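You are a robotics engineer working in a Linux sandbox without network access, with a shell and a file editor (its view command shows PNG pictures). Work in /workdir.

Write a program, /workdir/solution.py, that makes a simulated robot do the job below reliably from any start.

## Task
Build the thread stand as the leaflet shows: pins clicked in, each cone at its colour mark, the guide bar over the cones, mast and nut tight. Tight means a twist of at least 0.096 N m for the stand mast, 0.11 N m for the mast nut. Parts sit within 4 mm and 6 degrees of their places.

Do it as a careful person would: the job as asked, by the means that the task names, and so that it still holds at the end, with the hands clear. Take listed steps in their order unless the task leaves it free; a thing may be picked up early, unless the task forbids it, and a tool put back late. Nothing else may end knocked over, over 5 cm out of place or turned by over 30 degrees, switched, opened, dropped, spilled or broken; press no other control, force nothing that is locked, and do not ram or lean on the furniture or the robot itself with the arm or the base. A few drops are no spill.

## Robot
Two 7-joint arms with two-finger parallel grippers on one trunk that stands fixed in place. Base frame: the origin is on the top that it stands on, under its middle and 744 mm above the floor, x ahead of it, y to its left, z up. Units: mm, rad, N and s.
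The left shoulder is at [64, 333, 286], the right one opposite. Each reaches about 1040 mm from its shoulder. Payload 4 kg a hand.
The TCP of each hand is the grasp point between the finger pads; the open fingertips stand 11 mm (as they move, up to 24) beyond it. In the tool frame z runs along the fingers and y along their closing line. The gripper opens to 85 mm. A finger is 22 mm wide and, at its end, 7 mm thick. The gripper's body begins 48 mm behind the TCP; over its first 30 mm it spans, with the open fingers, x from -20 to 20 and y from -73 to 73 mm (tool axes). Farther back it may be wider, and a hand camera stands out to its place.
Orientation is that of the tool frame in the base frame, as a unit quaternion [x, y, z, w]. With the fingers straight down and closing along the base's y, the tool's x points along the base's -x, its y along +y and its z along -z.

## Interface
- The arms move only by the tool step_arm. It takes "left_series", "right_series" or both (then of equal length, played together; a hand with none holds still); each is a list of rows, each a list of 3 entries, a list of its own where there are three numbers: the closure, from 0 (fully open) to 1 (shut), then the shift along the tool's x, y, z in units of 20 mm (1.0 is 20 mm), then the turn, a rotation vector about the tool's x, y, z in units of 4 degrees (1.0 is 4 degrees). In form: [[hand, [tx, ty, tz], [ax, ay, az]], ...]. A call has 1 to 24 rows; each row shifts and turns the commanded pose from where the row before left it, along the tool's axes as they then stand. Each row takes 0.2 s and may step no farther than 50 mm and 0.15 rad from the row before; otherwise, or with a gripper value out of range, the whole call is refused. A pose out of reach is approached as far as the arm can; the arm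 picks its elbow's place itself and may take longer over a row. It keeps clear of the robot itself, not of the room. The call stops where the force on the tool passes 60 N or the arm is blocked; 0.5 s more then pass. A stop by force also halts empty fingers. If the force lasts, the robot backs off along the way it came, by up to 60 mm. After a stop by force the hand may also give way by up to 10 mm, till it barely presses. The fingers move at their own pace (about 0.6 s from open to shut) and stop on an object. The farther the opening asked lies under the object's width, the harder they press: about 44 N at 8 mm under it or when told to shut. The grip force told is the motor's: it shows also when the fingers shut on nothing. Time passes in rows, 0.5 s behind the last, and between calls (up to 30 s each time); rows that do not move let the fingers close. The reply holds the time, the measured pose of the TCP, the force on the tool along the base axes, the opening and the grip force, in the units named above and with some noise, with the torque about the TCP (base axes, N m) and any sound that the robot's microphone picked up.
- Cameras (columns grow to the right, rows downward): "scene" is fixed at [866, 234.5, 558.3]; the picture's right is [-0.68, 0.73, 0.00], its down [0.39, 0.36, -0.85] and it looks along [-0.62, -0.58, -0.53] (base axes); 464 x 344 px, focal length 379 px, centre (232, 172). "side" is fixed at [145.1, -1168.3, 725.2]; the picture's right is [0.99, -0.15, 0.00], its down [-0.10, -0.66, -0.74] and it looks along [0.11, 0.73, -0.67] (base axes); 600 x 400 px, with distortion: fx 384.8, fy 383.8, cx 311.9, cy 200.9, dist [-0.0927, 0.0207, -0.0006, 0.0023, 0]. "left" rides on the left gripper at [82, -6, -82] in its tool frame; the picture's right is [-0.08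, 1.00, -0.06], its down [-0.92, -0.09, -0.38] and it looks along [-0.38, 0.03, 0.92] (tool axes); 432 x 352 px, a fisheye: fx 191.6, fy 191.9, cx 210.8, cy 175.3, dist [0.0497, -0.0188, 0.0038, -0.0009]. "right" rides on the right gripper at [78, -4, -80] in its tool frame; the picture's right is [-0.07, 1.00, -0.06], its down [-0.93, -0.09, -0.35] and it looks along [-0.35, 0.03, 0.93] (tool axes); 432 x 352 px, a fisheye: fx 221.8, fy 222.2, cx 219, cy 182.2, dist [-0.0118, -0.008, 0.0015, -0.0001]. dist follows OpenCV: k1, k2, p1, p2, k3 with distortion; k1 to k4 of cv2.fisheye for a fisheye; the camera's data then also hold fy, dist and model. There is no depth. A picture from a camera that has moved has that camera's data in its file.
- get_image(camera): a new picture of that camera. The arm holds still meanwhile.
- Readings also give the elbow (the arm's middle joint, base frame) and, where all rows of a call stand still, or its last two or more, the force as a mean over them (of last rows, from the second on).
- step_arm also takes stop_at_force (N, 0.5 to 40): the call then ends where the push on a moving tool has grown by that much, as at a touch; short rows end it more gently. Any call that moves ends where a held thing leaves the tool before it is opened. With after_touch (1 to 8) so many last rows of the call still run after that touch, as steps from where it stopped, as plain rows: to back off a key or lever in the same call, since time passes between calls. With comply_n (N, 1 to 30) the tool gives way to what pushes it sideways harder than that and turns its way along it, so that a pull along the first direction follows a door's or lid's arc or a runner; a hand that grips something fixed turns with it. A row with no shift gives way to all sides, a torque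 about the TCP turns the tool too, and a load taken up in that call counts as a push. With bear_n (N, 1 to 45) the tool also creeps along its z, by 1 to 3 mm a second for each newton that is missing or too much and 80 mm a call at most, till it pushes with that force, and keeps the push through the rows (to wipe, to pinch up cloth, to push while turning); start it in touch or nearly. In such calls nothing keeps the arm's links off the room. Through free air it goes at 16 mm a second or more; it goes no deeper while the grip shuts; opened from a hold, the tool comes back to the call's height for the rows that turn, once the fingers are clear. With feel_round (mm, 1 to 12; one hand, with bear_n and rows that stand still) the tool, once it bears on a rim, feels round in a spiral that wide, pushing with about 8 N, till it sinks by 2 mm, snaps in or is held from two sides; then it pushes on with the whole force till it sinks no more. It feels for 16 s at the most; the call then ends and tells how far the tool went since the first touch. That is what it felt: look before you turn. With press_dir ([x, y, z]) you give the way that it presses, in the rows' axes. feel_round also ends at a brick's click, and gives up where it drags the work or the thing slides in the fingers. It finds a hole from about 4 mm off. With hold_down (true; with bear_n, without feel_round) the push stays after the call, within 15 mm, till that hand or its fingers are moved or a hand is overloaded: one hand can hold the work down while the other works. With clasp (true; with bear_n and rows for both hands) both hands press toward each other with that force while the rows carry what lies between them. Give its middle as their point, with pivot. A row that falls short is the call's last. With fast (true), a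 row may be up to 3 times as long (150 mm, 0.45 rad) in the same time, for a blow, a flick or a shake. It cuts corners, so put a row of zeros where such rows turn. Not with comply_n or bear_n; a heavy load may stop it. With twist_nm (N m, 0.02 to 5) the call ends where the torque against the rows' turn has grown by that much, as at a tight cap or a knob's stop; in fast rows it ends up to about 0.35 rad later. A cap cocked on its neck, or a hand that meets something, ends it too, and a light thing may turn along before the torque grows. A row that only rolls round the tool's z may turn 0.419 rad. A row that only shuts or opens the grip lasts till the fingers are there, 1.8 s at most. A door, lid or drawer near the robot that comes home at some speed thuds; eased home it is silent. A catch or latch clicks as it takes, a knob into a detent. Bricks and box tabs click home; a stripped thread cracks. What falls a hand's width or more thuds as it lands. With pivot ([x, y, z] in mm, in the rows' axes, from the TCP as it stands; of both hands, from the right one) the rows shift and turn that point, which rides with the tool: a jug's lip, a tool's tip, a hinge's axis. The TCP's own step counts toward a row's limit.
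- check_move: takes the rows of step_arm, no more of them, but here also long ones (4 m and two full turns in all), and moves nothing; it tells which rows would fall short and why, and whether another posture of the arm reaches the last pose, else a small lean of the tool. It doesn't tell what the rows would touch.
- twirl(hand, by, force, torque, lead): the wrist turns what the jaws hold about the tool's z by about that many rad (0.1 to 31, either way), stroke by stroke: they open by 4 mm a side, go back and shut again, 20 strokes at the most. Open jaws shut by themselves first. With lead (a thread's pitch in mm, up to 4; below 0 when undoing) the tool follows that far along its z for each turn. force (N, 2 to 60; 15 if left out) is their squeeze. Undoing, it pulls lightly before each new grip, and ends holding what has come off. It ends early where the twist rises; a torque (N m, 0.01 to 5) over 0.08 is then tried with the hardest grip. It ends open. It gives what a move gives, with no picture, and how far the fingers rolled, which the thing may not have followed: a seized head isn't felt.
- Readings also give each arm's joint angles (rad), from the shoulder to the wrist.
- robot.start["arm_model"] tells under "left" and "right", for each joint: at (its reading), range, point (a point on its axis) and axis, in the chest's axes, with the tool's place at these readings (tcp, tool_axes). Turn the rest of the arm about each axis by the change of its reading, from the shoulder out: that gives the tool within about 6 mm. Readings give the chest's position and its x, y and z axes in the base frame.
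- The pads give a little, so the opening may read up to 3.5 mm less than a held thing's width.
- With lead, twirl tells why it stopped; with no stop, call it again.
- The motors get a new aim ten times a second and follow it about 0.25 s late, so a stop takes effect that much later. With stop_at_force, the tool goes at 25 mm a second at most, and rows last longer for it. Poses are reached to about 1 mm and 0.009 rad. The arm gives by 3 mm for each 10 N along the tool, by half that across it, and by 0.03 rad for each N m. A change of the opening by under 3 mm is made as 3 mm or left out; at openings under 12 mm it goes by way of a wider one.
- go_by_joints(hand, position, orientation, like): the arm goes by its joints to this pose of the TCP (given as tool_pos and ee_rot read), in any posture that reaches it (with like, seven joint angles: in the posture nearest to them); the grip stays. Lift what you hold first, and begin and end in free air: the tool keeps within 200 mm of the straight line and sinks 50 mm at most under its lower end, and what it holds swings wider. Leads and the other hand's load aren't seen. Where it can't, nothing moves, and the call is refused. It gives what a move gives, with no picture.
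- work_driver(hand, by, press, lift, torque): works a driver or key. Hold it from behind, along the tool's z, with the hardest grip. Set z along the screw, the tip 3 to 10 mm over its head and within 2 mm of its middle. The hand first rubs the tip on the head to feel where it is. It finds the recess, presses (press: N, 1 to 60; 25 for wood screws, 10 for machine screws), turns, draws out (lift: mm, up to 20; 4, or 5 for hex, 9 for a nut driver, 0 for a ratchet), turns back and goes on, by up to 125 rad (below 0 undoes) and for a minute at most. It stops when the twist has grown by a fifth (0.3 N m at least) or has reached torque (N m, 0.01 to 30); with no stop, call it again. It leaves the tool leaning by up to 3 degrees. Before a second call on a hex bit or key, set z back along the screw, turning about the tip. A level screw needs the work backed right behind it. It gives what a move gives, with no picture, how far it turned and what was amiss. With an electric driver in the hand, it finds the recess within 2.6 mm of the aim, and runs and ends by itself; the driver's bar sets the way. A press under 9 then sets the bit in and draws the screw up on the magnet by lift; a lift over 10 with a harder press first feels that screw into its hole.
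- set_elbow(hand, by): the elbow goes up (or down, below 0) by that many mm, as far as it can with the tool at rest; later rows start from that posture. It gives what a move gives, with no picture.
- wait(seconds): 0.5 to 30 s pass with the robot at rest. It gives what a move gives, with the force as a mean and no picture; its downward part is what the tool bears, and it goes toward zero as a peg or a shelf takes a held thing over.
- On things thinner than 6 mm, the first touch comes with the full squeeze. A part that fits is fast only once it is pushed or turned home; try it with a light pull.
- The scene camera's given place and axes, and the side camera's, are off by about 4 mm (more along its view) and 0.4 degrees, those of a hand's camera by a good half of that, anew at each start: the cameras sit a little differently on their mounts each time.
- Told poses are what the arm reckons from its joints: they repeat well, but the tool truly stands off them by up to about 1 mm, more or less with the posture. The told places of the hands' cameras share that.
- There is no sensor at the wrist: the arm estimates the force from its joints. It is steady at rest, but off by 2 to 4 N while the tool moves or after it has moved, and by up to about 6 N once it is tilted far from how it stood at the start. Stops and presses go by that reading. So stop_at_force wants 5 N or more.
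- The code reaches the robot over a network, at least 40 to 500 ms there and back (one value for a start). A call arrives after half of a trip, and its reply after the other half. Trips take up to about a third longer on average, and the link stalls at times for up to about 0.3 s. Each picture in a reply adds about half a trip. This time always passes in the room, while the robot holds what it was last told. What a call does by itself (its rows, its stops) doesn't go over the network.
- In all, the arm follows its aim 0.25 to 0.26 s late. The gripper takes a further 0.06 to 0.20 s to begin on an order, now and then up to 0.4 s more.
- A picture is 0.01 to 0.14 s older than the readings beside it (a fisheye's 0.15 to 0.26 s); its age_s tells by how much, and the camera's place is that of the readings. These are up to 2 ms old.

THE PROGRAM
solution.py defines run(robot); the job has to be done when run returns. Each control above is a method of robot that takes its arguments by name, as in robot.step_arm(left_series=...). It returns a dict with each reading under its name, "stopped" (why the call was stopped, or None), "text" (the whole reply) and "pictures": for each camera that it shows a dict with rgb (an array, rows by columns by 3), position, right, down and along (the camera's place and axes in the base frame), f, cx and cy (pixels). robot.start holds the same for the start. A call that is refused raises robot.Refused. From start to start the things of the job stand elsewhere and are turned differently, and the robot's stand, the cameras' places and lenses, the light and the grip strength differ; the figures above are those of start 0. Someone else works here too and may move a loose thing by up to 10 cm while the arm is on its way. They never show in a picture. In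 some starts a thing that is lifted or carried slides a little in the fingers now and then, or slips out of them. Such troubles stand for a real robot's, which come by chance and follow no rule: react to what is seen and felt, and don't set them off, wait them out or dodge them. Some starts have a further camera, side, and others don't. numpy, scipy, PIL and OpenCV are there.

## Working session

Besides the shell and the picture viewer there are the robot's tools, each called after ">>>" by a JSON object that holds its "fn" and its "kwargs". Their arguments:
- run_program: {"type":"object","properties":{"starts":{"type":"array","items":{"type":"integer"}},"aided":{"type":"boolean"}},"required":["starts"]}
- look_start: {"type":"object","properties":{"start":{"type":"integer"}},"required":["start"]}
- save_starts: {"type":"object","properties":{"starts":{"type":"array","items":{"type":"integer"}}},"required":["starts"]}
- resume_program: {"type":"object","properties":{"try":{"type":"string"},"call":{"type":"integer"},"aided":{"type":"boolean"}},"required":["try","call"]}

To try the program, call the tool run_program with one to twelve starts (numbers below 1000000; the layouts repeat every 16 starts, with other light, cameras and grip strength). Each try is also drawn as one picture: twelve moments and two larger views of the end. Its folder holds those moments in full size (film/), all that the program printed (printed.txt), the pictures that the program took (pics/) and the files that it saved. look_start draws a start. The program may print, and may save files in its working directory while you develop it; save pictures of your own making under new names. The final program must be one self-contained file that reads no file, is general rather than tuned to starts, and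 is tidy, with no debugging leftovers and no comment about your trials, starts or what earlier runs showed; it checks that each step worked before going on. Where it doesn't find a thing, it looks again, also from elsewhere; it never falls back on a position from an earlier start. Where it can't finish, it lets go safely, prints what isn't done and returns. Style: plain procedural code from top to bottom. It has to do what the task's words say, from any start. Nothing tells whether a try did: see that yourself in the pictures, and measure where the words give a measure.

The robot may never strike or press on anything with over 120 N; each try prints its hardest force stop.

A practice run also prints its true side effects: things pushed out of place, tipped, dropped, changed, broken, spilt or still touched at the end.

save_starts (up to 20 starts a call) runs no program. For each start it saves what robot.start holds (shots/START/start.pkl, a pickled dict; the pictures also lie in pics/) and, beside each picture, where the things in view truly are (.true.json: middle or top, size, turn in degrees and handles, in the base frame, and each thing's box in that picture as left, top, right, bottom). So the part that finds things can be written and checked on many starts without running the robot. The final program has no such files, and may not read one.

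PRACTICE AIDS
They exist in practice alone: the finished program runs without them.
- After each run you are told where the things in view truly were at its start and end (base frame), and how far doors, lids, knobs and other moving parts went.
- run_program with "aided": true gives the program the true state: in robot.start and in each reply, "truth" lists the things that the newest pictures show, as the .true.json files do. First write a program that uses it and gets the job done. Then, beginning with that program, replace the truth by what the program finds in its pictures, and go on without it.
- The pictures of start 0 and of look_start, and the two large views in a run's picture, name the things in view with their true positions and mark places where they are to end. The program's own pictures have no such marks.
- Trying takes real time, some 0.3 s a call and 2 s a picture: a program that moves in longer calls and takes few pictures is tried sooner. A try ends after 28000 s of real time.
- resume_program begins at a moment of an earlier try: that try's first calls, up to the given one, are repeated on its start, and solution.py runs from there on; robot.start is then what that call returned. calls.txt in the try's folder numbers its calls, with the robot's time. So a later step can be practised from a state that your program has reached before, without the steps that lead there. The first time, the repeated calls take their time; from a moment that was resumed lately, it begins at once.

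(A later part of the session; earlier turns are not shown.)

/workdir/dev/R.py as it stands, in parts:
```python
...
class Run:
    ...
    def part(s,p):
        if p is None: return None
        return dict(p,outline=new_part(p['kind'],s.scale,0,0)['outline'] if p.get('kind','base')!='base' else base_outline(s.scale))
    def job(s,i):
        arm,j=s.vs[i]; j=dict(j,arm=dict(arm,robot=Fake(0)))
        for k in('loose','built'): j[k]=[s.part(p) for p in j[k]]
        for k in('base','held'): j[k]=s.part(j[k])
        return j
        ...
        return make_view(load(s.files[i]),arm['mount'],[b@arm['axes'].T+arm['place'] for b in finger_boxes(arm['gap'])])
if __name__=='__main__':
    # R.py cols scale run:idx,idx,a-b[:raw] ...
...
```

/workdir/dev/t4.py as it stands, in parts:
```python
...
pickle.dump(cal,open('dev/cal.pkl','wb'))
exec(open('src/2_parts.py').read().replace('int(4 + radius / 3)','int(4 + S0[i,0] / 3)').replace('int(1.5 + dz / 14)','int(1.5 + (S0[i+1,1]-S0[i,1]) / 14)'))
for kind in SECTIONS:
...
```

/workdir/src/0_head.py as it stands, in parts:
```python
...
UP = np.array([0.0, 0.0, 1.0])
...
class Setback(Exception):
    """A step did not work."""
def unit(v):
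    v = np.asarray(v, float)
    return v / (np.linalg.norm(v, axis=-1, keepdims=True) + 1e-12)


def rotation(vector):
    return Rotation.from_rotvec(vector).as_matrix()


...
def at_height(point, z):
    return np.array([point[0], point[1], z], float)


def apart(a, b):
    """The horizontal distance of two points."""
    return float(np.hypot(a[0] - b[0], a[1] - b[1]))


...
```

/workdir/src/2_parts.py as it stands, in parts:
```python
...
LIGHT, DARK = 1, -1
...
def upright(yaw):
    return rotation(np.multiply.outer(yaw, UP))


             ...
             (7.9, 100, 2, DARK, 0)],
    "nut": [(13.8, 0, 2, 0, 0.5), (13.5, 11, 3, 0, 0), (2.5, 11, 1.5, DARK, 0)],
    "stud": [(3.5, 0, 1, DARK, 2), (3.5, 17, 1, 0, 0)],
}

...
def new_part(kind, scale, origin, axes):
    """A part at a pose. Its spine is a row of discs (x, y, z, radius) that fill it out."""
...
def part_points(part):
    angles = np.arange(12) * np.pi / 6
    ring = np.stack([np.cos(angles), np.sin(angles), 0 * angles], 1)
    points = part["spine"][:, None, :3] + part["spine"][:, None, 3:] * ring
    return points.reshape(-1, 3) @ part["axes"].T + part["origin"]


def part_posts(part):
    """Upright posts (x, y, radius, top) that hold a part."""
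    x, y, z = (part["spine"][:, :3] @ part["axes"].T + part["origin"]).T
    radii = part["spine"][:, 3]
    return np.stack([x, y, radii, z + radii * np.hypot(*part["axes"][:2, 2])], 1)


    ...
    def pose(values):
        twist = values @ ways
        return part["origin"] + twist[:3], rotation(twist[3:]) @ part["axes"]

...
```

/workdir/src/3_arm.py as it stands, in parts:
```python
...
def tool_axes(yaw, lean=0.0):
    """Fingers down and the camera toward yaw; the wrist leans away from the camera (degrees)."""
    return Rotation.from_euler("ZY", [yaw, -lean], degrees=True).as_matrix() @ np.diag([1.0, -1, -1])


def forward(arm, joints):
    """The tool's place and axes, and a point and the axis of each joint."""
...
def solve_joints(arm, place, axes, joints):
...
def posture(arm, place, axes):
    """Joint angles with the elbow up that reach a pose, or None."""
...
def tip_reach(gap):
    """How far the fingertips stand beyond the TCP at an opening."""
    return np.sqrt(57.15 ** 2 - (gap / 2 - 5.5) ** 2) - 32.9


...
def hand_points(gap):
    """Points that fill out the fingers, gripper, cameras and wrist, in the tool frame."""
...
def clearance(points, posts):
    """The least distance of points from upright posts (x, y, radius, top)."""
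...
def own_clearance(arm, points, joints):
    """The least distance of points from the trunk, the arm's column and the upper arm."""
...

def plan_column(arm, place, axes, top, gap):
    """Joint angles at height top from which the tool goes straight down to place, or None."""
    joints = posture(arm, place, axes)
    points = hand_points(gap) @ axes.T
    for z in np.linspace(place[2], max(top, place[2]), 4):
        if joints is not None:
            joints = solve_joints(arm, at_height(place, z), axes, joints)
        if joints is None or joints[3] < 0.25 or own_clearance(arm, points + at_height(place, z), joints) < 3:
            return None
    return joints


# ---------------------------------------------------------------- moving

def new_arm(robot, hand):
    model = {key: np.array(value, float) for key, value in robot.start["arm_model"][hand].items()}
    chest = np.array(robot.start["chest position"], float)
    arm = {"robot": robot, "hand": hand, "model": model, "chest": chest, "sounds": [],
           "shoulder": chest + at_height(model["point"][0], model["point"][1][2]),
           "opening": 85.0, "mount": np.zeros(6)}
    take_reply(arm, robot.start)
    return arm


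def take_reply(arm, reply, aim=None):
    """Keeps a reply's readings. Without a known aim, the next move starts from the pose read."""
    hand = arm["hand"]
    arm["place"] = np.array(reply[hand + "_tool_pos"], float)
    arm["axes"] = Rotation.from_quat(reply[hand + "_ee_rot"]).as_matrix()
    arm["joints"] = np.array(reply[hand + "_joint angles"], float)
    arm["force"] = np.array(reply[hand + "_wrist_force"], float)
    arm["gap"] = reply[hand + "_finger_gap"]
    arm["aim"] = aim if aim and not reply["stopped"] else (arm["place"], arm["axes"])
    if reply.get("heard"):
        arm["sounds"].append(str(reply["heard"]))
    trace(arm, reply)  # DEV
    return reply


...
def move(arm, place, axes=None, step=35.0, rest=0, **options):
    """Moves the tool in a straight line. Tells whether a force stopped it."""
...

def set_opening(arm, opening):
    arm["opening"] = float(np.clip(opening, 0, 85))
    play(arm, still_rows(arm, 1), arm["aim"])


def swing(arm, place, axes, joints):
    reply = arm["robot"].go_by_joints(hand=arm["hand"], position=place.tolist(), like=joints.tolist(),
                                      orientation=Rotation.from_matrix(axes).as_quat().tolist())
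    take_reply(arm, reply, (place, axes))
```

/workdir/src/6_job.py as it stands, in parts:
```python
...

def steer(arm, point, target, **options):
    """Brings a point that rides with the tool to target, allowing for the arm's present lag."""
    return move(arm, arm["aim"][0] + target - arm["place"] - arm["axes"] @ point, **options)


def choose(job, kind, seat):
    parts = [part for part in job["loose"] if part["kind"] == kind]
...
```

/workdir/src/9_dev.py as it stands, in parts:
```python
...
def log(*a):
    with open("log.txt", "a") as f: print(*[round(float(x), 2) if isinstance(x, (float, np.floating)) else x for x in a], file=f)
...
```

```bash
cd /workdir && cp -r src src_013 && python - <<'E'
import re
def sub(f,a,b):
    s=open(f).read(); assert s.count(a)==1,(f,a,s.count(a)); open(f,'w').write(s.replace(a,b))
sub('src/2_parts.py','''    "nut": [(13.8, 0, 2, 0, 0.5), (13.5, 11, 3, 0, 0), (2.5, 11, 1.5, DARK, 0)],
    "stud": [(3.5, 0, 1, DARK, 2), (3.5, 17, 1, 0, 0)],
''','''    "nut": [(14.3, 0, 2, 0, 0.5), (13.9, 10.6, 3, 0, 0), (2.5, 10.6, 1.5, DARK, 0)],
''')
sub('src/2_parts.py','''def part_posts(part):''','''def part_middle(part):
    return part["origin"] + part["axes"][:, 2] * part["spine"][-1, 2] / 2


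def part_tilt(part):
    """A part's angle to the vertical, in degrees."""
    return np.degrees(np.arccos(np.clip(part["axes"][2, 2], -1, 1)))


def part_posts(part):''')
sub('src/3_arm.py','"sounds": [],','"clicks": 0,')
sub('src/3_arm.py','''    arm["gap"] = reply[hand + "_finger_gap"]
''','''    arm["gap"], arm["squeeze"] = reply[hand + "_finger_gap"], reply[hand + "_finger_force"]
''')
sub('src/3_arm.py','''    if reply.get("heard"):
        arm["sounds"].append(str(reply["heard"]))
''','''    arm["clicks"] += any(sound in str(reply.get("heard")) for sound in ("snap", "click"))
''')
s=open('src/3_arm.py').read()
a=s.index('def plan_column');b=s.index('# ---------------------------------------------------------------- moving')
s=s[:a]+'''def can_descend(arm, place, axes, body, drop):
    """Whether the tool can come straight down to a pose from so much higher."""
    joints = posture(arm, place, axes)
    for spot in place + np.linspace(0, drop, 4)[:, None] * UP:
        if joints is not None:
            joints = solve_joints(arm, spot, axes, joints)
        if joints is None or joints[3] < 0.25 or own_clearance(arm, body @ axes.T + spot, joints) < 3:
            return False
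    return True


def highest(arm, joints, top):
    """Joint angles that have the tool straight above, at height top or as near to it as it gets."""
    place, axes = forward(arm, joints)[:2]
    for z in np.linspace(place[2], max(top, place[2]), 7)[1:]:
        higher = solve_joints(arm, at_height(place, z), axes, joints)
        if higher is None or higher[3] < 0.25:
            break
        joints = higher
    return joints


'''+s[b:]
s=s.replace('''def set_opening(''','''def steer(arm, point, target, **options):
    """Brings a point that rides with the tool to target, allowing for the arm's present lag."""
    return move(arm, arm["aim"][0] + target - arm["place"] - arm["axes"] @ point, **options)


def set_opening(''')
s=s.replace('''def swing(arm, place, axes, joints):
''','''def swing(arm, place, axes, joints):
    """Moves the tool by the arm's joints. Tells whether it was stopped."""
''').replace('''    take_reply(arm, reply, (place, axes))
''','''    return take_reply(arm, reply, (place, axes))["stopped"]
''')
open('src/3_arm.py','w').write(s)
E
cat > src/4_plan.py <<'E'


# ---------------------------------------------------------------- ways through the room

def on_base(job, x, height, y=0.0):
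    return job["base"]["origin"] + job["scale"] * job["base"]["axes"] @ [x, y, height]


def in_tool(part, place, axes):
    """A part in the frame of a tool pose."""
    return dict(part, origin=(part["origin"] - place) @ axes, axes=axes.T @ part["axes"])


def in_room(held, place, axes):
    """A held part in the base frame, with the tool at a pose."""
    return dict(held, origin=place + axes @ held["origin"], axes=axes @ held["axes"])


def carried(job):
    return in_room(job["held"], job["arm"]["place"], job["arm"]["axes"])


def obstacles(job, but=None, above=-np.inf):
    """Posts for the leaflet, the base and the parts, as far as they stand higher than a level."""
    plate = [(*on_base(job, x, 0, y)[:2], 16, on_base(job, x, -1, y)[2])
             for x in np.linspace(-155, 155, 15) for y in (-40, -14, 14, 40)]
    parts = [part_posts(part) for part in job["loose"] + job["built"] if part is not but]
    posts = np.vstack([job["leaflet"], plate, *parts])
    return posts[posts[:, 3] > above]


def room(points, posts):
    """The clearance of points, leaving out what is far apart anyway."""
    low, high = points.min(0), points.max(0)
    near = np.all((posts[:, :2] > low[:2] - 70) & (posts[:, :2] < high[:2] + 70), 1) & (posts[:, 3] > low[2] - 20)
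    return clearance(points[points[:, 2] < posts[near, 3].max(initial=low[2]) + 21], posts[near])


def waypoints(job, first, last, most_out):
    """Postures from first to last that have the tool at most so far out toward the table's edge."""
    arm, inward = job["arm"], job["base"]["axes"][:, 1]
    hops = np.abs(last - first) / ([0.7] * 4 + [1.3] * 3 if job["held"] else 1.3)
    stops = np.linspace(first, last, int(hops.max()) + 2)
    poses = [forward(arm, joints)[:2] for joints in stops]
    outs = np.array([(job["base"]["origin"] - place) @ inward for place, _ in poses])
    excess = outs - np.maximum(np.linspace(outs[0], outs[-1], len(outs)), most_out)
    for i in np.nonzero(excess > 1)[0]:
        joints = solve_joints(arm, poses[i][0] + excess[i] * inward, poses[i][1], stops[i])
        if joints is not None:
            stops[i] = joints
    return stops


def is_free(job, stops, body, posts):
    for first, last in zip(stops, stops[1:]):
        for joints in np.linspace(first, last, 14):
            place, axes = forward(job["arm"], joints)[:2]
            points = body @ axes.T + place
            if min(room(points, posts), points[:, 2].min() - job["base"]["origin"][2] - 10,
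                   own_clearance(job["arm"], points, joints) + 15) < 15:
                return False
    return True


def check_hold(job):
    """Notices a part that has left the fingers, and keeps where that was."""
    if job["held"] and (job["arm"]["squeeze"] < 2 or job["arm"]["gap"] < 4):
        job.update(lost=carried(job), held=None)
        raise Setback(f"the {job['lost']['kind']} is not in the fingers")


def check_way(job, stopped):
    check_hold(job)
    if stopped:
        raise Setback("the arm was stopped on its way")


def travel(job, place, axes):
    """Takes the tool to a pose in free air: up, past the things in the way, and down.

    A part is carried low and well inside the table's edge.
    """
    arm, posts = job["arm"], obstacles(job)
    goal = posture(arm, place, axes)
    if goal is None:
        raise Setback("a pose is out of reach")
    body = hand_points(arm["gap"])
    if job["held"]:
        body = np.vstack([body, part_points(job["held"])])
    ways = [(top, out) for top in np.arange(min(arm["place"][2], place[2]), 520, 20)
            for out in ((100, 125, 160, 400) if job["held"] else (400,))]
    for top, out in sorted(ways, key=lambda way: way[0] + 1.5 * way[1]):
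        stops = waypoints(job, highest(arm, arm["joints"], top), highest(arm, goal, top), out)
        if is_free(job, stops, body, posts):
            break
    else:
        raise Setback("there is no free way")
    log("travel", place, "top", top, out, len(stops))  # DEV
    height = forward(arm, stops[0])[0][2]
    if height > arm["place"][2] + 4:
        check_way(job, move(arm, at_height(arm["aim"][0], height)))
    for joints in stops[1:]:
        fault(job, "carry")  # DEV
        if np.abs(joints - arm["joints"]).max() > 0.12:
            check_way(job, swing(arm, *forward(arm, joints)[:2], joints))
    check_way(job, move(arm, place, axes))


# ---------------------------------------------------------------- grips

# Per kind: the height of the fingertips' middle over its foot and its width there, for a part
# that stands and for one that lies. The fingers stay higher where the floor is in their way.
GRIPS = {"mast": [(169, 16), (92, 16)], "pin": [(70, 12), (52, 12)], "pad": [(0, 54)], "holder": [(33, 28), (25, 28)],
         "cone": [(76, 43), (48, 46)], "bar": [(0, 20)], "nut": [(0, 28)]}
# Per kind: the height of its foot over the base where it meets its mate, where the hand lets go
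# of it at the lowest, and where it is home.
LEVELS = {"mast": (17, 5, 0), "pin": (0, -9, -15), "pad": (80, 0, 0), "holder": (80, 9, 9), "cone": (80, 9, 9),
          "bar": (200, 180, 180), "nut": (200, 192, 188)}
# Per kind: how much higher and how many degrees aslant it may be let go, to slide down its pin.
RELEASES = {"pad": [(high, 0) for high in range(0, 57, 8)] + [(62, slant) for slant in (-10, -5, 5, 10)],
            "holder": [(high, 0) for high in range(0, 41, 8)], "cone": [(high, 0) for high in range(0, 33, 8)]}


def grip_of(job, part):
    """The height at which a part is gripped, its width there and the opening that clears it."""
    height, width = job["scale"] * np.array(GRIPS[part["kind"]][-int(part_tilt(part) > 60)])
    return height, width, width + (10 if part["kind"] == "pad" else 14)


def grip_place(job, part, axes):
    """The TCP that grips a part, and whether the fingertips are at the floor then."""
    height, width, _ = grip_of(job, part)
    place = part["origin"] + height * part["axes"][:, 2] - (tip_reach(width) - 11) * axes[:, 2]
    corner = 11 * (axes[:, 2] - np.sign(axes[2, 0]) * axes[:, 0])
    lowest = (place + corner + (tip_reach(width) - 11) * axes[:, 2])[2] - width / 2 * abs(axes[2, 1])
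    lift = part_points(part)[:, 2].min() + 1 - lowest
    if lift < 0:
        return place, False
    return place + lift * UP - at_height(corner, 0) * np.interp(abs(axes[2, 0]), [0.14, 0.4], [0, 1]), True


def best_pose(job, options, opening, posts, drop, limit=np.inf):
    """Of options (cost, place, axes), the cheapest that the tool can come down to.

    Tight places cost more, and so does a camera that is turned toward the robot.
    """
    arm, body, best = job["arm"], hand_points(opening), (limit, None, None)
    rated = [(cost + 3 - 3 * unit(at_height(place - arm["shoulder"], 0)) @ unit(at_height(axes[:, 0], 0)), place, axes)
             for cost, place, axes in options]
    for cost, place, axes in sorted(rated, key=lambda option: option[0]):
        if cost >= best[0]:
            break
        points = body @ axes.T + place
        gap = min(room(points, posts), points[body[:, 2] < -60, 2].min() - job["base"]["origin"][2], 16)
        cost += (16 - gap) ** 2 / 8
        if gap > 3 and cost < best[0] and can_descend(arm, place - 3 * UP, axes, body, drop):
            best = cost, place, axes
    return best


def plan_put(job, held, seat, limit=np.inf):
    """The cost of bringing a held part to its seat, and its pose where it is let go, or None."""
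    kind, options = held["kind"], []
    entry, lowest, _ = LEVELS[kind]
    for yaw in np.radians(np.arange(0, 360, 180 if kind == "bar" else 15)):
        for high, slant in RELEASES.get(kind, [(0, 0)]):
            axes = job["base"]["axes"] @ upright(yaw) @ held["axes"].T @ rotation([0, np.radians(slant), 0])
            options.append((high / 2 + abs(slant), on_base(job, seat, lowest + high) - axes @ held["origin"], axes))
    posts = obstacles(job, above=on_base(job, seat, lowest)[2])
    cost, place, axes = best_pose(job, options, held["opening"], posts, entry - lowest + 40, limit)
    return cost, None if place is None else in_room(held, place, axes)


def grip_options(job, part, lean):
    """The grips (cost, place, axes) that lean so far from a part's axis.

    A felt pad folds easily along its weave, so it is gripped on the bias, which its axes follow.
    """
    if part["kind"] == "pad":
        yaws = [(yaw + off, abs(off) / 2) for yaw in range(0, 360, 90) for off in (0, -9, 9)]
    else:
        yaws = [(yaw, 0) for yaw in range(0, 360, 180 if part["kind"] == "bar" or part_tilt(part) > 5 else 15)]
    turned = [(cost, part["axes"] @ tool_axes(yaw, lean)) for yaw, cost in yaws]
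    return [(cost, grip_place(job, part, axes)[0], axes) for cost, axes in turned if axes[2, 2] < -0.5]


def plan_take(job, part, seat, limit=np.inf):
    """The best grip (cost, place, axes, goal) that suits both a part's place and its seat."""
    opening, best = grip_of(job, part)[2], (limit, None, None, None)
    posts = obstacles(job, part, part_points(part)[:, 2].min() + 2)
    most = 72 if part_tilt(part) > 30 else 32 if part["kind"] in ("pad", "bar", "nut") else 40
    for lean in sorted(range(-most, most + 1, 8), key=abs):
        cost, options = abs(lean) * (2 if part["kind"] in ("mast", "nut") else 0.3), grip_options(job, part, lean)
        more, place, axes = best_pose(job, options, opening, posts, 100, best[0] - cost)
        if place is not None:
            rest, goal = plan_put(job, dict(in_tool(part, place, axes), opening=opening), seat, best[0] - cost - more)
            if goal:
                best = cost + more + rest, place, axes, goal
    return best
E
cat > dev/p1.py <<'E'
from R import *
import time
# replay all planning of 013/012 jobs
for name in sys.argv[1:]:
    r=Run(name.replace('/','_start'));out=[]
    for kind,seat,j in r.jobs:
        j=dict(j,arm=dict(j['arm'],robot=None))
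        for k in('loose','built'): j[k]=[r.part(p) for p in j[k]]
        if j['held']: continue
        for p in j['loose']:
            if p['kind']=='pad': p['axes']=j['base']['axes']@upright(np.pi/4)
        t=time.time();res=[]
        for p in [p for p in j['loose'] if p['kind']==kind]:
            c,pl,ax,g=plan_take(j,p,seat)
            res.append('X' if g is None else '%d/%d/%d'%(c,np.degrees(np.arcsin(ax[2,0]))+.5*np.sign(ax[2,0]),g['origin'][2]-on_base(j,seat,LEVELS[kind][1])[2]+.5))
        out.append('%s%d: %s (%.0fs)'%(kind,seat,' '.join(res),time.time()-t))
    print(name,' | '.join(out),flush=True)
E
cd dev && (python p1.py 013/15 013/4 013/8 > o1.txt 2>&1 & python p1.py 013/13 013/10 012/9 > o2.txt 2>&1; wait; cat o1.txt o2.txt)
```

```text
013/15 mast0: 0/0/0 (0s) | pin-52: 7/-24/0 7/-24/0 7/-24/0 8/-16/0 (1s) | pin52: 7/-24/0 7/-24/0 8/-24/0 (1s) | pin-128: 2/-8/0 2/-8/0 (0s) | pin128: 7/-24/0 (0s) | pad-52: 16/-16/15 16/-16/15 16/-16/15 16/-16/15 (9s) | pad52: 31/-32/30 31/-32/30 31/-32/30 (13s) | pad52: 31/-32/30 31/-32/30 31/-32/30 (12s) | pad52: 31/-32/30 31/-32/30 31/-32/30 (12s)
013/4 mast0: 0/0/0 (0s) | pin-52: 7/-24/0 11/-24/0 7/-24/0 7/-24/0 (1s) | pin52: 8/-24/0 7/-24/0 7/-24/0 (1s) | pin-128: 2/-8/0 2/-8/0 (0s) | pin128: 4/-16/0 (0s) | pad-52: 26/-32/15 17/-16/15 37/-32/15 17/-16/15 (8s) | pad-52: 36/-32/15 17/-16/15 19/-16/15 17/-16/15 (8s) | pad-52: 19/-16/15 34/-32/15 17/-16/15 17/-16/15 (8s) | pad52: 38/-32/15 20/-32/15 20/-32/15 (9s) | pad52: 31/-32/15 20/-32/15 20/-32/15 (9s) | pad52: 28/-32/15 20/-32/15 20/-32/15 (9s) | pad-128: 13/-8/15 13/-8/15 (2s) | pad128: 15/-16/15 (2s) | holder-52: 8/-16/0 8/-16/0 8/-16/0 8/-16/0 (3s) | holder52: 10/-24/0 10/-24/0 10/-24/0 (4s) | holder-128: 6/-8/0 6/-8/0 (1s) | holder128: 7/-16/0 (1s) | cone-52: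 6/-16/0 11/-16/0 9/-16/0 6/-16/0 (1s) | cone52: 8/-24/0 14/-24/0 9/-24/0 (2s) | cone-128: 0/0/0 0/0/0 (0s) | cone128: 4/-16/0 (0s) | bar0: 4/0/0 (0s) | nut0: 0/0/0 (0s) | nut0:  (0s)
013/8 mast0: 0/0/0 (0s) | pin-52: 5/-8/0 5/-8/0 5/-8/0 5/-8/0 (0s) | pin52: 7/-16/0 7/-16/0 7/-16/0 (0s) | pin-128: 0/0/0 0/0/0 (0s) | pin128: 4/-16/0 (0s) | pad-52: 19/-24/16 19/-24/16 18/-24/16 18/-24/16 (7s) | pad52: 21/-24/16 21/-24/16 21/-24/16 (8s) | pad-128: 16/-8/24 16/-8/24 (2s) | pad128: 18/-24/16 (2s) | holder-52: 9/-8/8 9/-8/8 9/-8/8 9/-8/8 (2s) | holder52: 11/-24/0 11/-24/0 11/-24/0 (3s) | holder-128: 4/0/8 4/0/8 (0s) | holder128: 8/-16/8 (1s) | cone-52: 5/-8/0 5/-8/0 5/-8/0 5/-8/0 (1s) | cone52: 7/-16/0 7/-16/0 7/-16/0 (1s) | cone-128: 0/0/0 0/0/0 (0s) | cone128: 2/-8/0 (0s) | bar0: 3/0/0 (0s) | nut0: 16/-8/0 (0s) | nut0: 16/-8/0 (0s) | nut0: 16/-8/0 (0s)
013/13 mast0: 0/0/0 (0s) | pin-52: 7/-24/0 7/-24/0 7/-24/0 7/-24/0 (1s) | pin52: 8/-24/0 7/-24/0 7/-24/0 (1s) | pin-128: 2/-8/0 2/-8/0 (0s) | pin128: 4/-16/0 (0s) | pad-52: 18/-16/15 29/-32/15 16/-16/15 16/-16/15 (9s) | pad-52: 30/-32/15 28/-32/15 16/-16/15 16/-16/15 (9s) | pad-52: 30/-32/15 16/-16/15 28/-32/15 16/-16/15 (9s)
013/10 mast0: 0/0/0 (0s) | pin-52: 6/8/0 6/8/0 6/8/0 6/8/0 (0s) | pin52: 9/-24/0 8/-24/0 9/-24/0 (1s) | pin-128: 0/0/0 0/0/0 (0s) | pin128: 4/-16/0 (0s) | pad-52: 15/-8/15 15/-8/15 15/-8/15 17/-8/15 (6s) | pad52: 33/-32/30 35/-32/30 33/-32/30 (12s) | pad-128: 12/0/15 15/-8/15 (2s) | pad128: 19/-32/7 (2s) | holder-52: 7/-8/0 7/-8/0 7/-8/0 7/-8/0 (2s) | holder52: 12/-24/0 12/-24/0 12/-24/0 (4s) | holder-128: 2/0/0 2/0/0 (0s) | holder128: 7/-16/0 (1s) | cone-52: 5/-16/0 5/-16/0 6/-16/0 5/-16/0 (1s) | cone52: 10/-24/0 10/-24/0 11/-24/0 (2s) | cone-128: 0/0/0 0/0/0 (0s) | cone-128: 0/0/0 0/0/0 (0s) | cone128: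 5/-16/0 (0s) | bar0: 2/0/0 (0s) | nut0: 16/-8/0 (0s) | nut0: 16/-8/0 (0s) | nut0: 16/-8/0 (0s)
012/9 mast0: 0/0/0 (0s) | pin-52: 5/8/0 5/8/0 6/8/0 5/8/0 (0s) | pin52: 2/8/0 2/8/0 2/8/0 (0s) | pin-128: 0/0/0 2/8/0 (0s) | pin128: 2/8/0 (0s) | pad-52: 17/-8/15 15/-8/15 21/-8/15 15/-8/15 (4s) | pad52: 18/-8/15 23/8/37 17/-8/15 (4s) | pad-128: 13/8/15 12/0/15 (1s) | pad128: 12/0/15 (1s) | holder-52: 7/-8/0 11/-8/0 7/-8/0 7/-8/0 (1s) | holder52: 8/8/7 8/8/7 8/8/7 (1s) | holder-128: 3/0/0 3/0/0 (0s) | holder128: 3/0/0 (0s) | cone-52: 5/-16/0 6/-16/0 5/-16/0 6/-16/0 (1s) | cone52: 3/8/0 2/8/0 3/8/0 (0s) | cone-128: 0/0/0 0/0/0 (0s) | cone128: 0/0/0 (0s) | bar0: 1/0/0 (0s) | nut0: 32/-16/0 (0s) | nut0: 32/-16/0 (0s)
```

```bash
cd /workdir/dev && cat > p2.py <<'E'
from R import *
import time
def lying(j,kind,x,y,hd,floor):
    p=new_part(kind,j['scale'],np.zeros(3),j['base']['axes']@upright(np.radians(hd))@rotation([0,np.radians(90+5*(kind in('cone','holder'))),0]))
    p['origin']=on_base(j,x,floor,y)-at_height(part_middle(p),part_points(p)[:,2].min());return p
if __name__=='__main__':
  for name in sys.argv[1:]:
    r=Run(name.replace('/','_start'));seen=set()
    for kind,seat,j in r.jobs:
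        if (kind,seat) not in (('mast',0),('pin',52),('pin',-128),('holder',52),('cone',52)) or (kind,seat) in seen: continue
        seen.add((kind,seat))
        j=dict(j,arm=dict(j['arm'],robot=None))
        for k in('loose','built'): j[k]=[r.part(p) for p in j[k]]
        # feasible put leans
        p=lying(j,kind,0,-110,0,-23);ok=[]
        for lean in range(-72,73,8):
            ax=p['axes']@tool_axes(0,lean)
            if ax[2,2]>0: ax=p['axes']@tool_axes(180,lean)
            if plan_put(j,dict(in_tool(p,grip_place(j,p,ax)[0],ax),opening=grip_of(j,p)[2]),seat)[1]: ok.append(lean)
        print(name,kind,seat,'r',int(apart(j['arm']['shoulder'],on_base(j,seat,0))),'put leans',ok,flush=True)
        for x,y in((-100,-115),(100,-115)):
            t=time.time();res=[]
            for hd in range(0,360,30):
                p=lying(j,kind,x,y,hd,-23)
                c,pl,ax,g=plan_take(j,p,seat)
                res.append('  X' if g is None else '%3d'%round(np.degrees(np.arcsin(ax[:,0]@p['axes'][:,2]))))
            print('    ',x,y,' '.join(res),'(%.0fs)'%(time.time()-t),flush=True)
E
(timeout 550 python p2.py 013/4 012/9 > o1.txt 2>&1 & timeout 550 python p2.py 013/10 013/0 > o2.txt 2>&1; wait; cat o1.txt o2.txt)
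```

```text
013/4 mast 0.0 r 138 put leans [-72, -64, -56, -48, -40, -32, -24, -16, 8, 16, 24, 32, 40, 48, 56, 64, 72]
     -100 -115   X   X   X   X   X -40 -40 -40 -40 -40 -40 -40 (0s)
     100 -115 -64 -48   X   X   X   X -40 -40 -40 -40 -40 -48 (0s)
013/4 pin 52.0 r 133 put leans [-48, -40, -32, -24, -16, 16, 24, 32, 40, 48, 56, 64, 72]
     -100 -115  56   X   X   X   X  56 -48 -48 -48 -48 -48 -48 (1s)
     100 -115   X   X   X   X   X   X -48 -48 -48 -48 -48  64 (1s)
013/4 pin -128.0 r 209 put leans [-48, -40, -32, -24, -16, -8, 8, 16, 24, 32, 40, 48, 56, 64, 72]
     -100 -115  56   X   X   X   X -48 -48 -48 -48 -48 -48 -48 (1s)
     100 -115   X   X   X   X   X   X -48 -48 -48 -48 -48  64 (1s)
013/4 holder 52.0 r 132 put leans [-64, -56, -48, -40, -32, -24, -16, 16, 24, 32, 40, 48, 56, 64, 72]
     -100 -115   X   X   X   X   X  64  64 -48 -48 -48 -48 -48 (4s)
     100 -115   X -56   X   X   X   X  64 -48 -48 -48 -48  64 (4s)
013/4 cone 52.0 r 133 put leans [-72, -64, -56, -48, -40, -32, -24, -16, 16, 24, 32, 40, 48, 56, 64, 72]
     -100 -115 -40   X   X   X   X  64 -48 -48 -48 -48 -48 -48 (7s)
     100 -115 -72 -56   X   X   X   X -48 -48 -48 -48 -48  64 (6s)
012/9 mast 0.0 r 378 put leans [-72, -64, -56, -48, -40, -32, -24, -16, -8, 0, 8, 16, 24, 32, 40, 48, 56, 64, 72]
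     -100 -115 -48   X   X -64 -40 -40 -48  56  56 -48 -40 -40 (1s)
     100 -115 -40   X   X   X -56 -40 -40 -40 -40 -40 -40 -40 (0s)
012/9 pin 52.0 r 346 put leans [-48, -40, -32, -24, -16, -8, 0, 8, 16, 24, 32, 40, 48, 56, 64, 72]
     -100 -115 -48   X   X  64  56 -48 -48  56  56 -48 -48 -48 (2s)
     100 -115 -48   X   X   X   X   X -48 -48  56 -48 -48 -48 (1s)
012/9 pin -128.0 r 470 put leans [-48, -40, -32, -24, -16, -8, 0, 8, 16, 24, 32, 40, 48, 56, 64, 72]
     -100 -115 -48   X   X  64 -48 -48 -48  56  56 -48 -48 -48 (2s)
     100 -115 -48   X   X   X   X   X -48 -48 -48 -48 -48 -48 (1s)
012/9 holder 52.0 r 346 put leans [-64, -56, -48, -40, -32, -24, -16, -8, 0, 8, 16, 24, 32, 40, 48, 56, 64, 72]
     -100 -115  64   X   X   X  64  72  64  64  64  64 -48 -48 (6s)
     100 -115  64   X   X   X   X -64  64  64  64  64 -48 -48 (5s)
012/9 cone 52.0 r 346 put leans [-72, -64, -56, -48, -40, -32, -24, -16, -8, 0, 8, 16, 24, 32, 40, 48, 56, 64, 72]
     -100 -115 -48   X   X -72 -72  64 -48  64  64  64 -48 -48 (10s)
     100 -115 -48   X   X   X   X -64 -48 -48 -48 -48 -48 -48 (7s)
013/10 mast 0.0 r 206 put leans [-72, -64, -56, -48, -40, -32, -24, -16, -8, 0, 8, 16, 24, 32, 40, 48, 56, 64, 72]
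     -100 -115   X   X   X   X -40 -40 -40 -40 -40 -40 -40 -40 (0s)
     100 -115 -40   X   X   X   X -40 -40 -40 -40 -40 -40 -40 (0s)
013/10 pin 52.0 r 175 put leans [-48, -40, -32, -24, -16, 16, 24, 32, 40, 48, 56, 64, 72]
     -100 -115   X   X   X   X  64  64 -48 -48 -48 -48 -48 -48 (2s)
     100 -115 -48   X   X   X   X   X -48 -48 -48 -48 -48 -48 (1s)
013/10 pin -128.0 r 302 put leans [-48, -40, -32, -24, -16, -8, 0, 8, 16, 24, 32, 40, 48, 56, 64, 72]
     -100 -115   X   X   X   X -48  56 -48 -48 -48 -48 -48 -48 (1s)
     100 -115 -48   X   X   X   X   X -48 -48 -48 -48 -48 -48 (1s)
013/10 holder 52.0 r 175 put leans [-64, -56, -48, -40, -32, -24, -16, 16, 24, 32, 40, 48, 56, 64, 72]
     -100 -115   X   X   X   X  64  64  64  64  64 -48 -48 -48 (5s)
     100 -115  64   X   X   X   X   X  64 -48  64  64 -48 -48 (4s)
013/10 cone 52.0 r 175 put leans [-72, -64, -56, -48, -40, -32, -24, -16, -8, 16, 24, 32, 40, 48, 56, 64, 72]
     -100 -115   X   X   X   X -72  64 -48 -48 -48 -48 -48 -48 (8s)
     100 -115 -48   X   X   X   X   X -48 -48 -48 -48 -48 -48 (6s)
013/0 mast 0.0 r 146 put leans [-72, -64, -56, -48, -40, -32, -24, -16, -8, 8, 16, 24, 32, 40, 48, 56, 64, 72]
     -100 -115 -40   X   X   X   X -40 -40 -40 -40 -40 -40 -40 (0s)
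     100 -115 -40 -48   X   X   X   X -40 -40 -40 -40 -40 -40 (0s)
013/0 pin 52.0 r 148 put leans [-56, -48, -40, -32, -24, -16, 16, 24, 32, 40, 48, 56, 64, 72]
     -100 -115 -48   X   X   X   X  64 -48 -48 -48 -48 -48 -48 (1s)
     100 -115 -48 -48   X   X   X   X -48 -48 -48 -48 -48 -48 (1s)
013/0 pin -128.0 r 204 put leans [-56, -48, -40, -32, -24, -16, -8, 8, 16, 24, 32, 40, 48, 56, 64, 72]
     -100 -115 -48   X   X   X   X  64 -48 -48 -48 -48 -48 -48 (1s)
     100 -115 -48 -48   X   X   X   X -48 -48 -48 -48 -48 -48 (1s)
013/0 holder 52.0 r 148 put leans [-64, -56, -48, -40, -32, -24, -16, 16, 24, 32, 40, 48, 56, 64, 72]
     -100 -115 -48   X   X   X   X  64  64 -48  64  64 -48 -48 (4s)
     100 -115 -56 -56   X   X   X   X -48 -48 -48  64  64 -48 (4s)
013/0 cone 52.0 r 148 put leans [-72, -64, -56, -48, -40, -32, -24, -16, 16, 24, 32, 40, 48, 56, 64, 72]
     -100 -115 -48   X   X   X   X -64 -48 -48 -48 -48 -48 -48 (6s)
     100 -115 -48 -64   X   X   X   X -48 -48 -48 -48 -48 -48 (6s)
```

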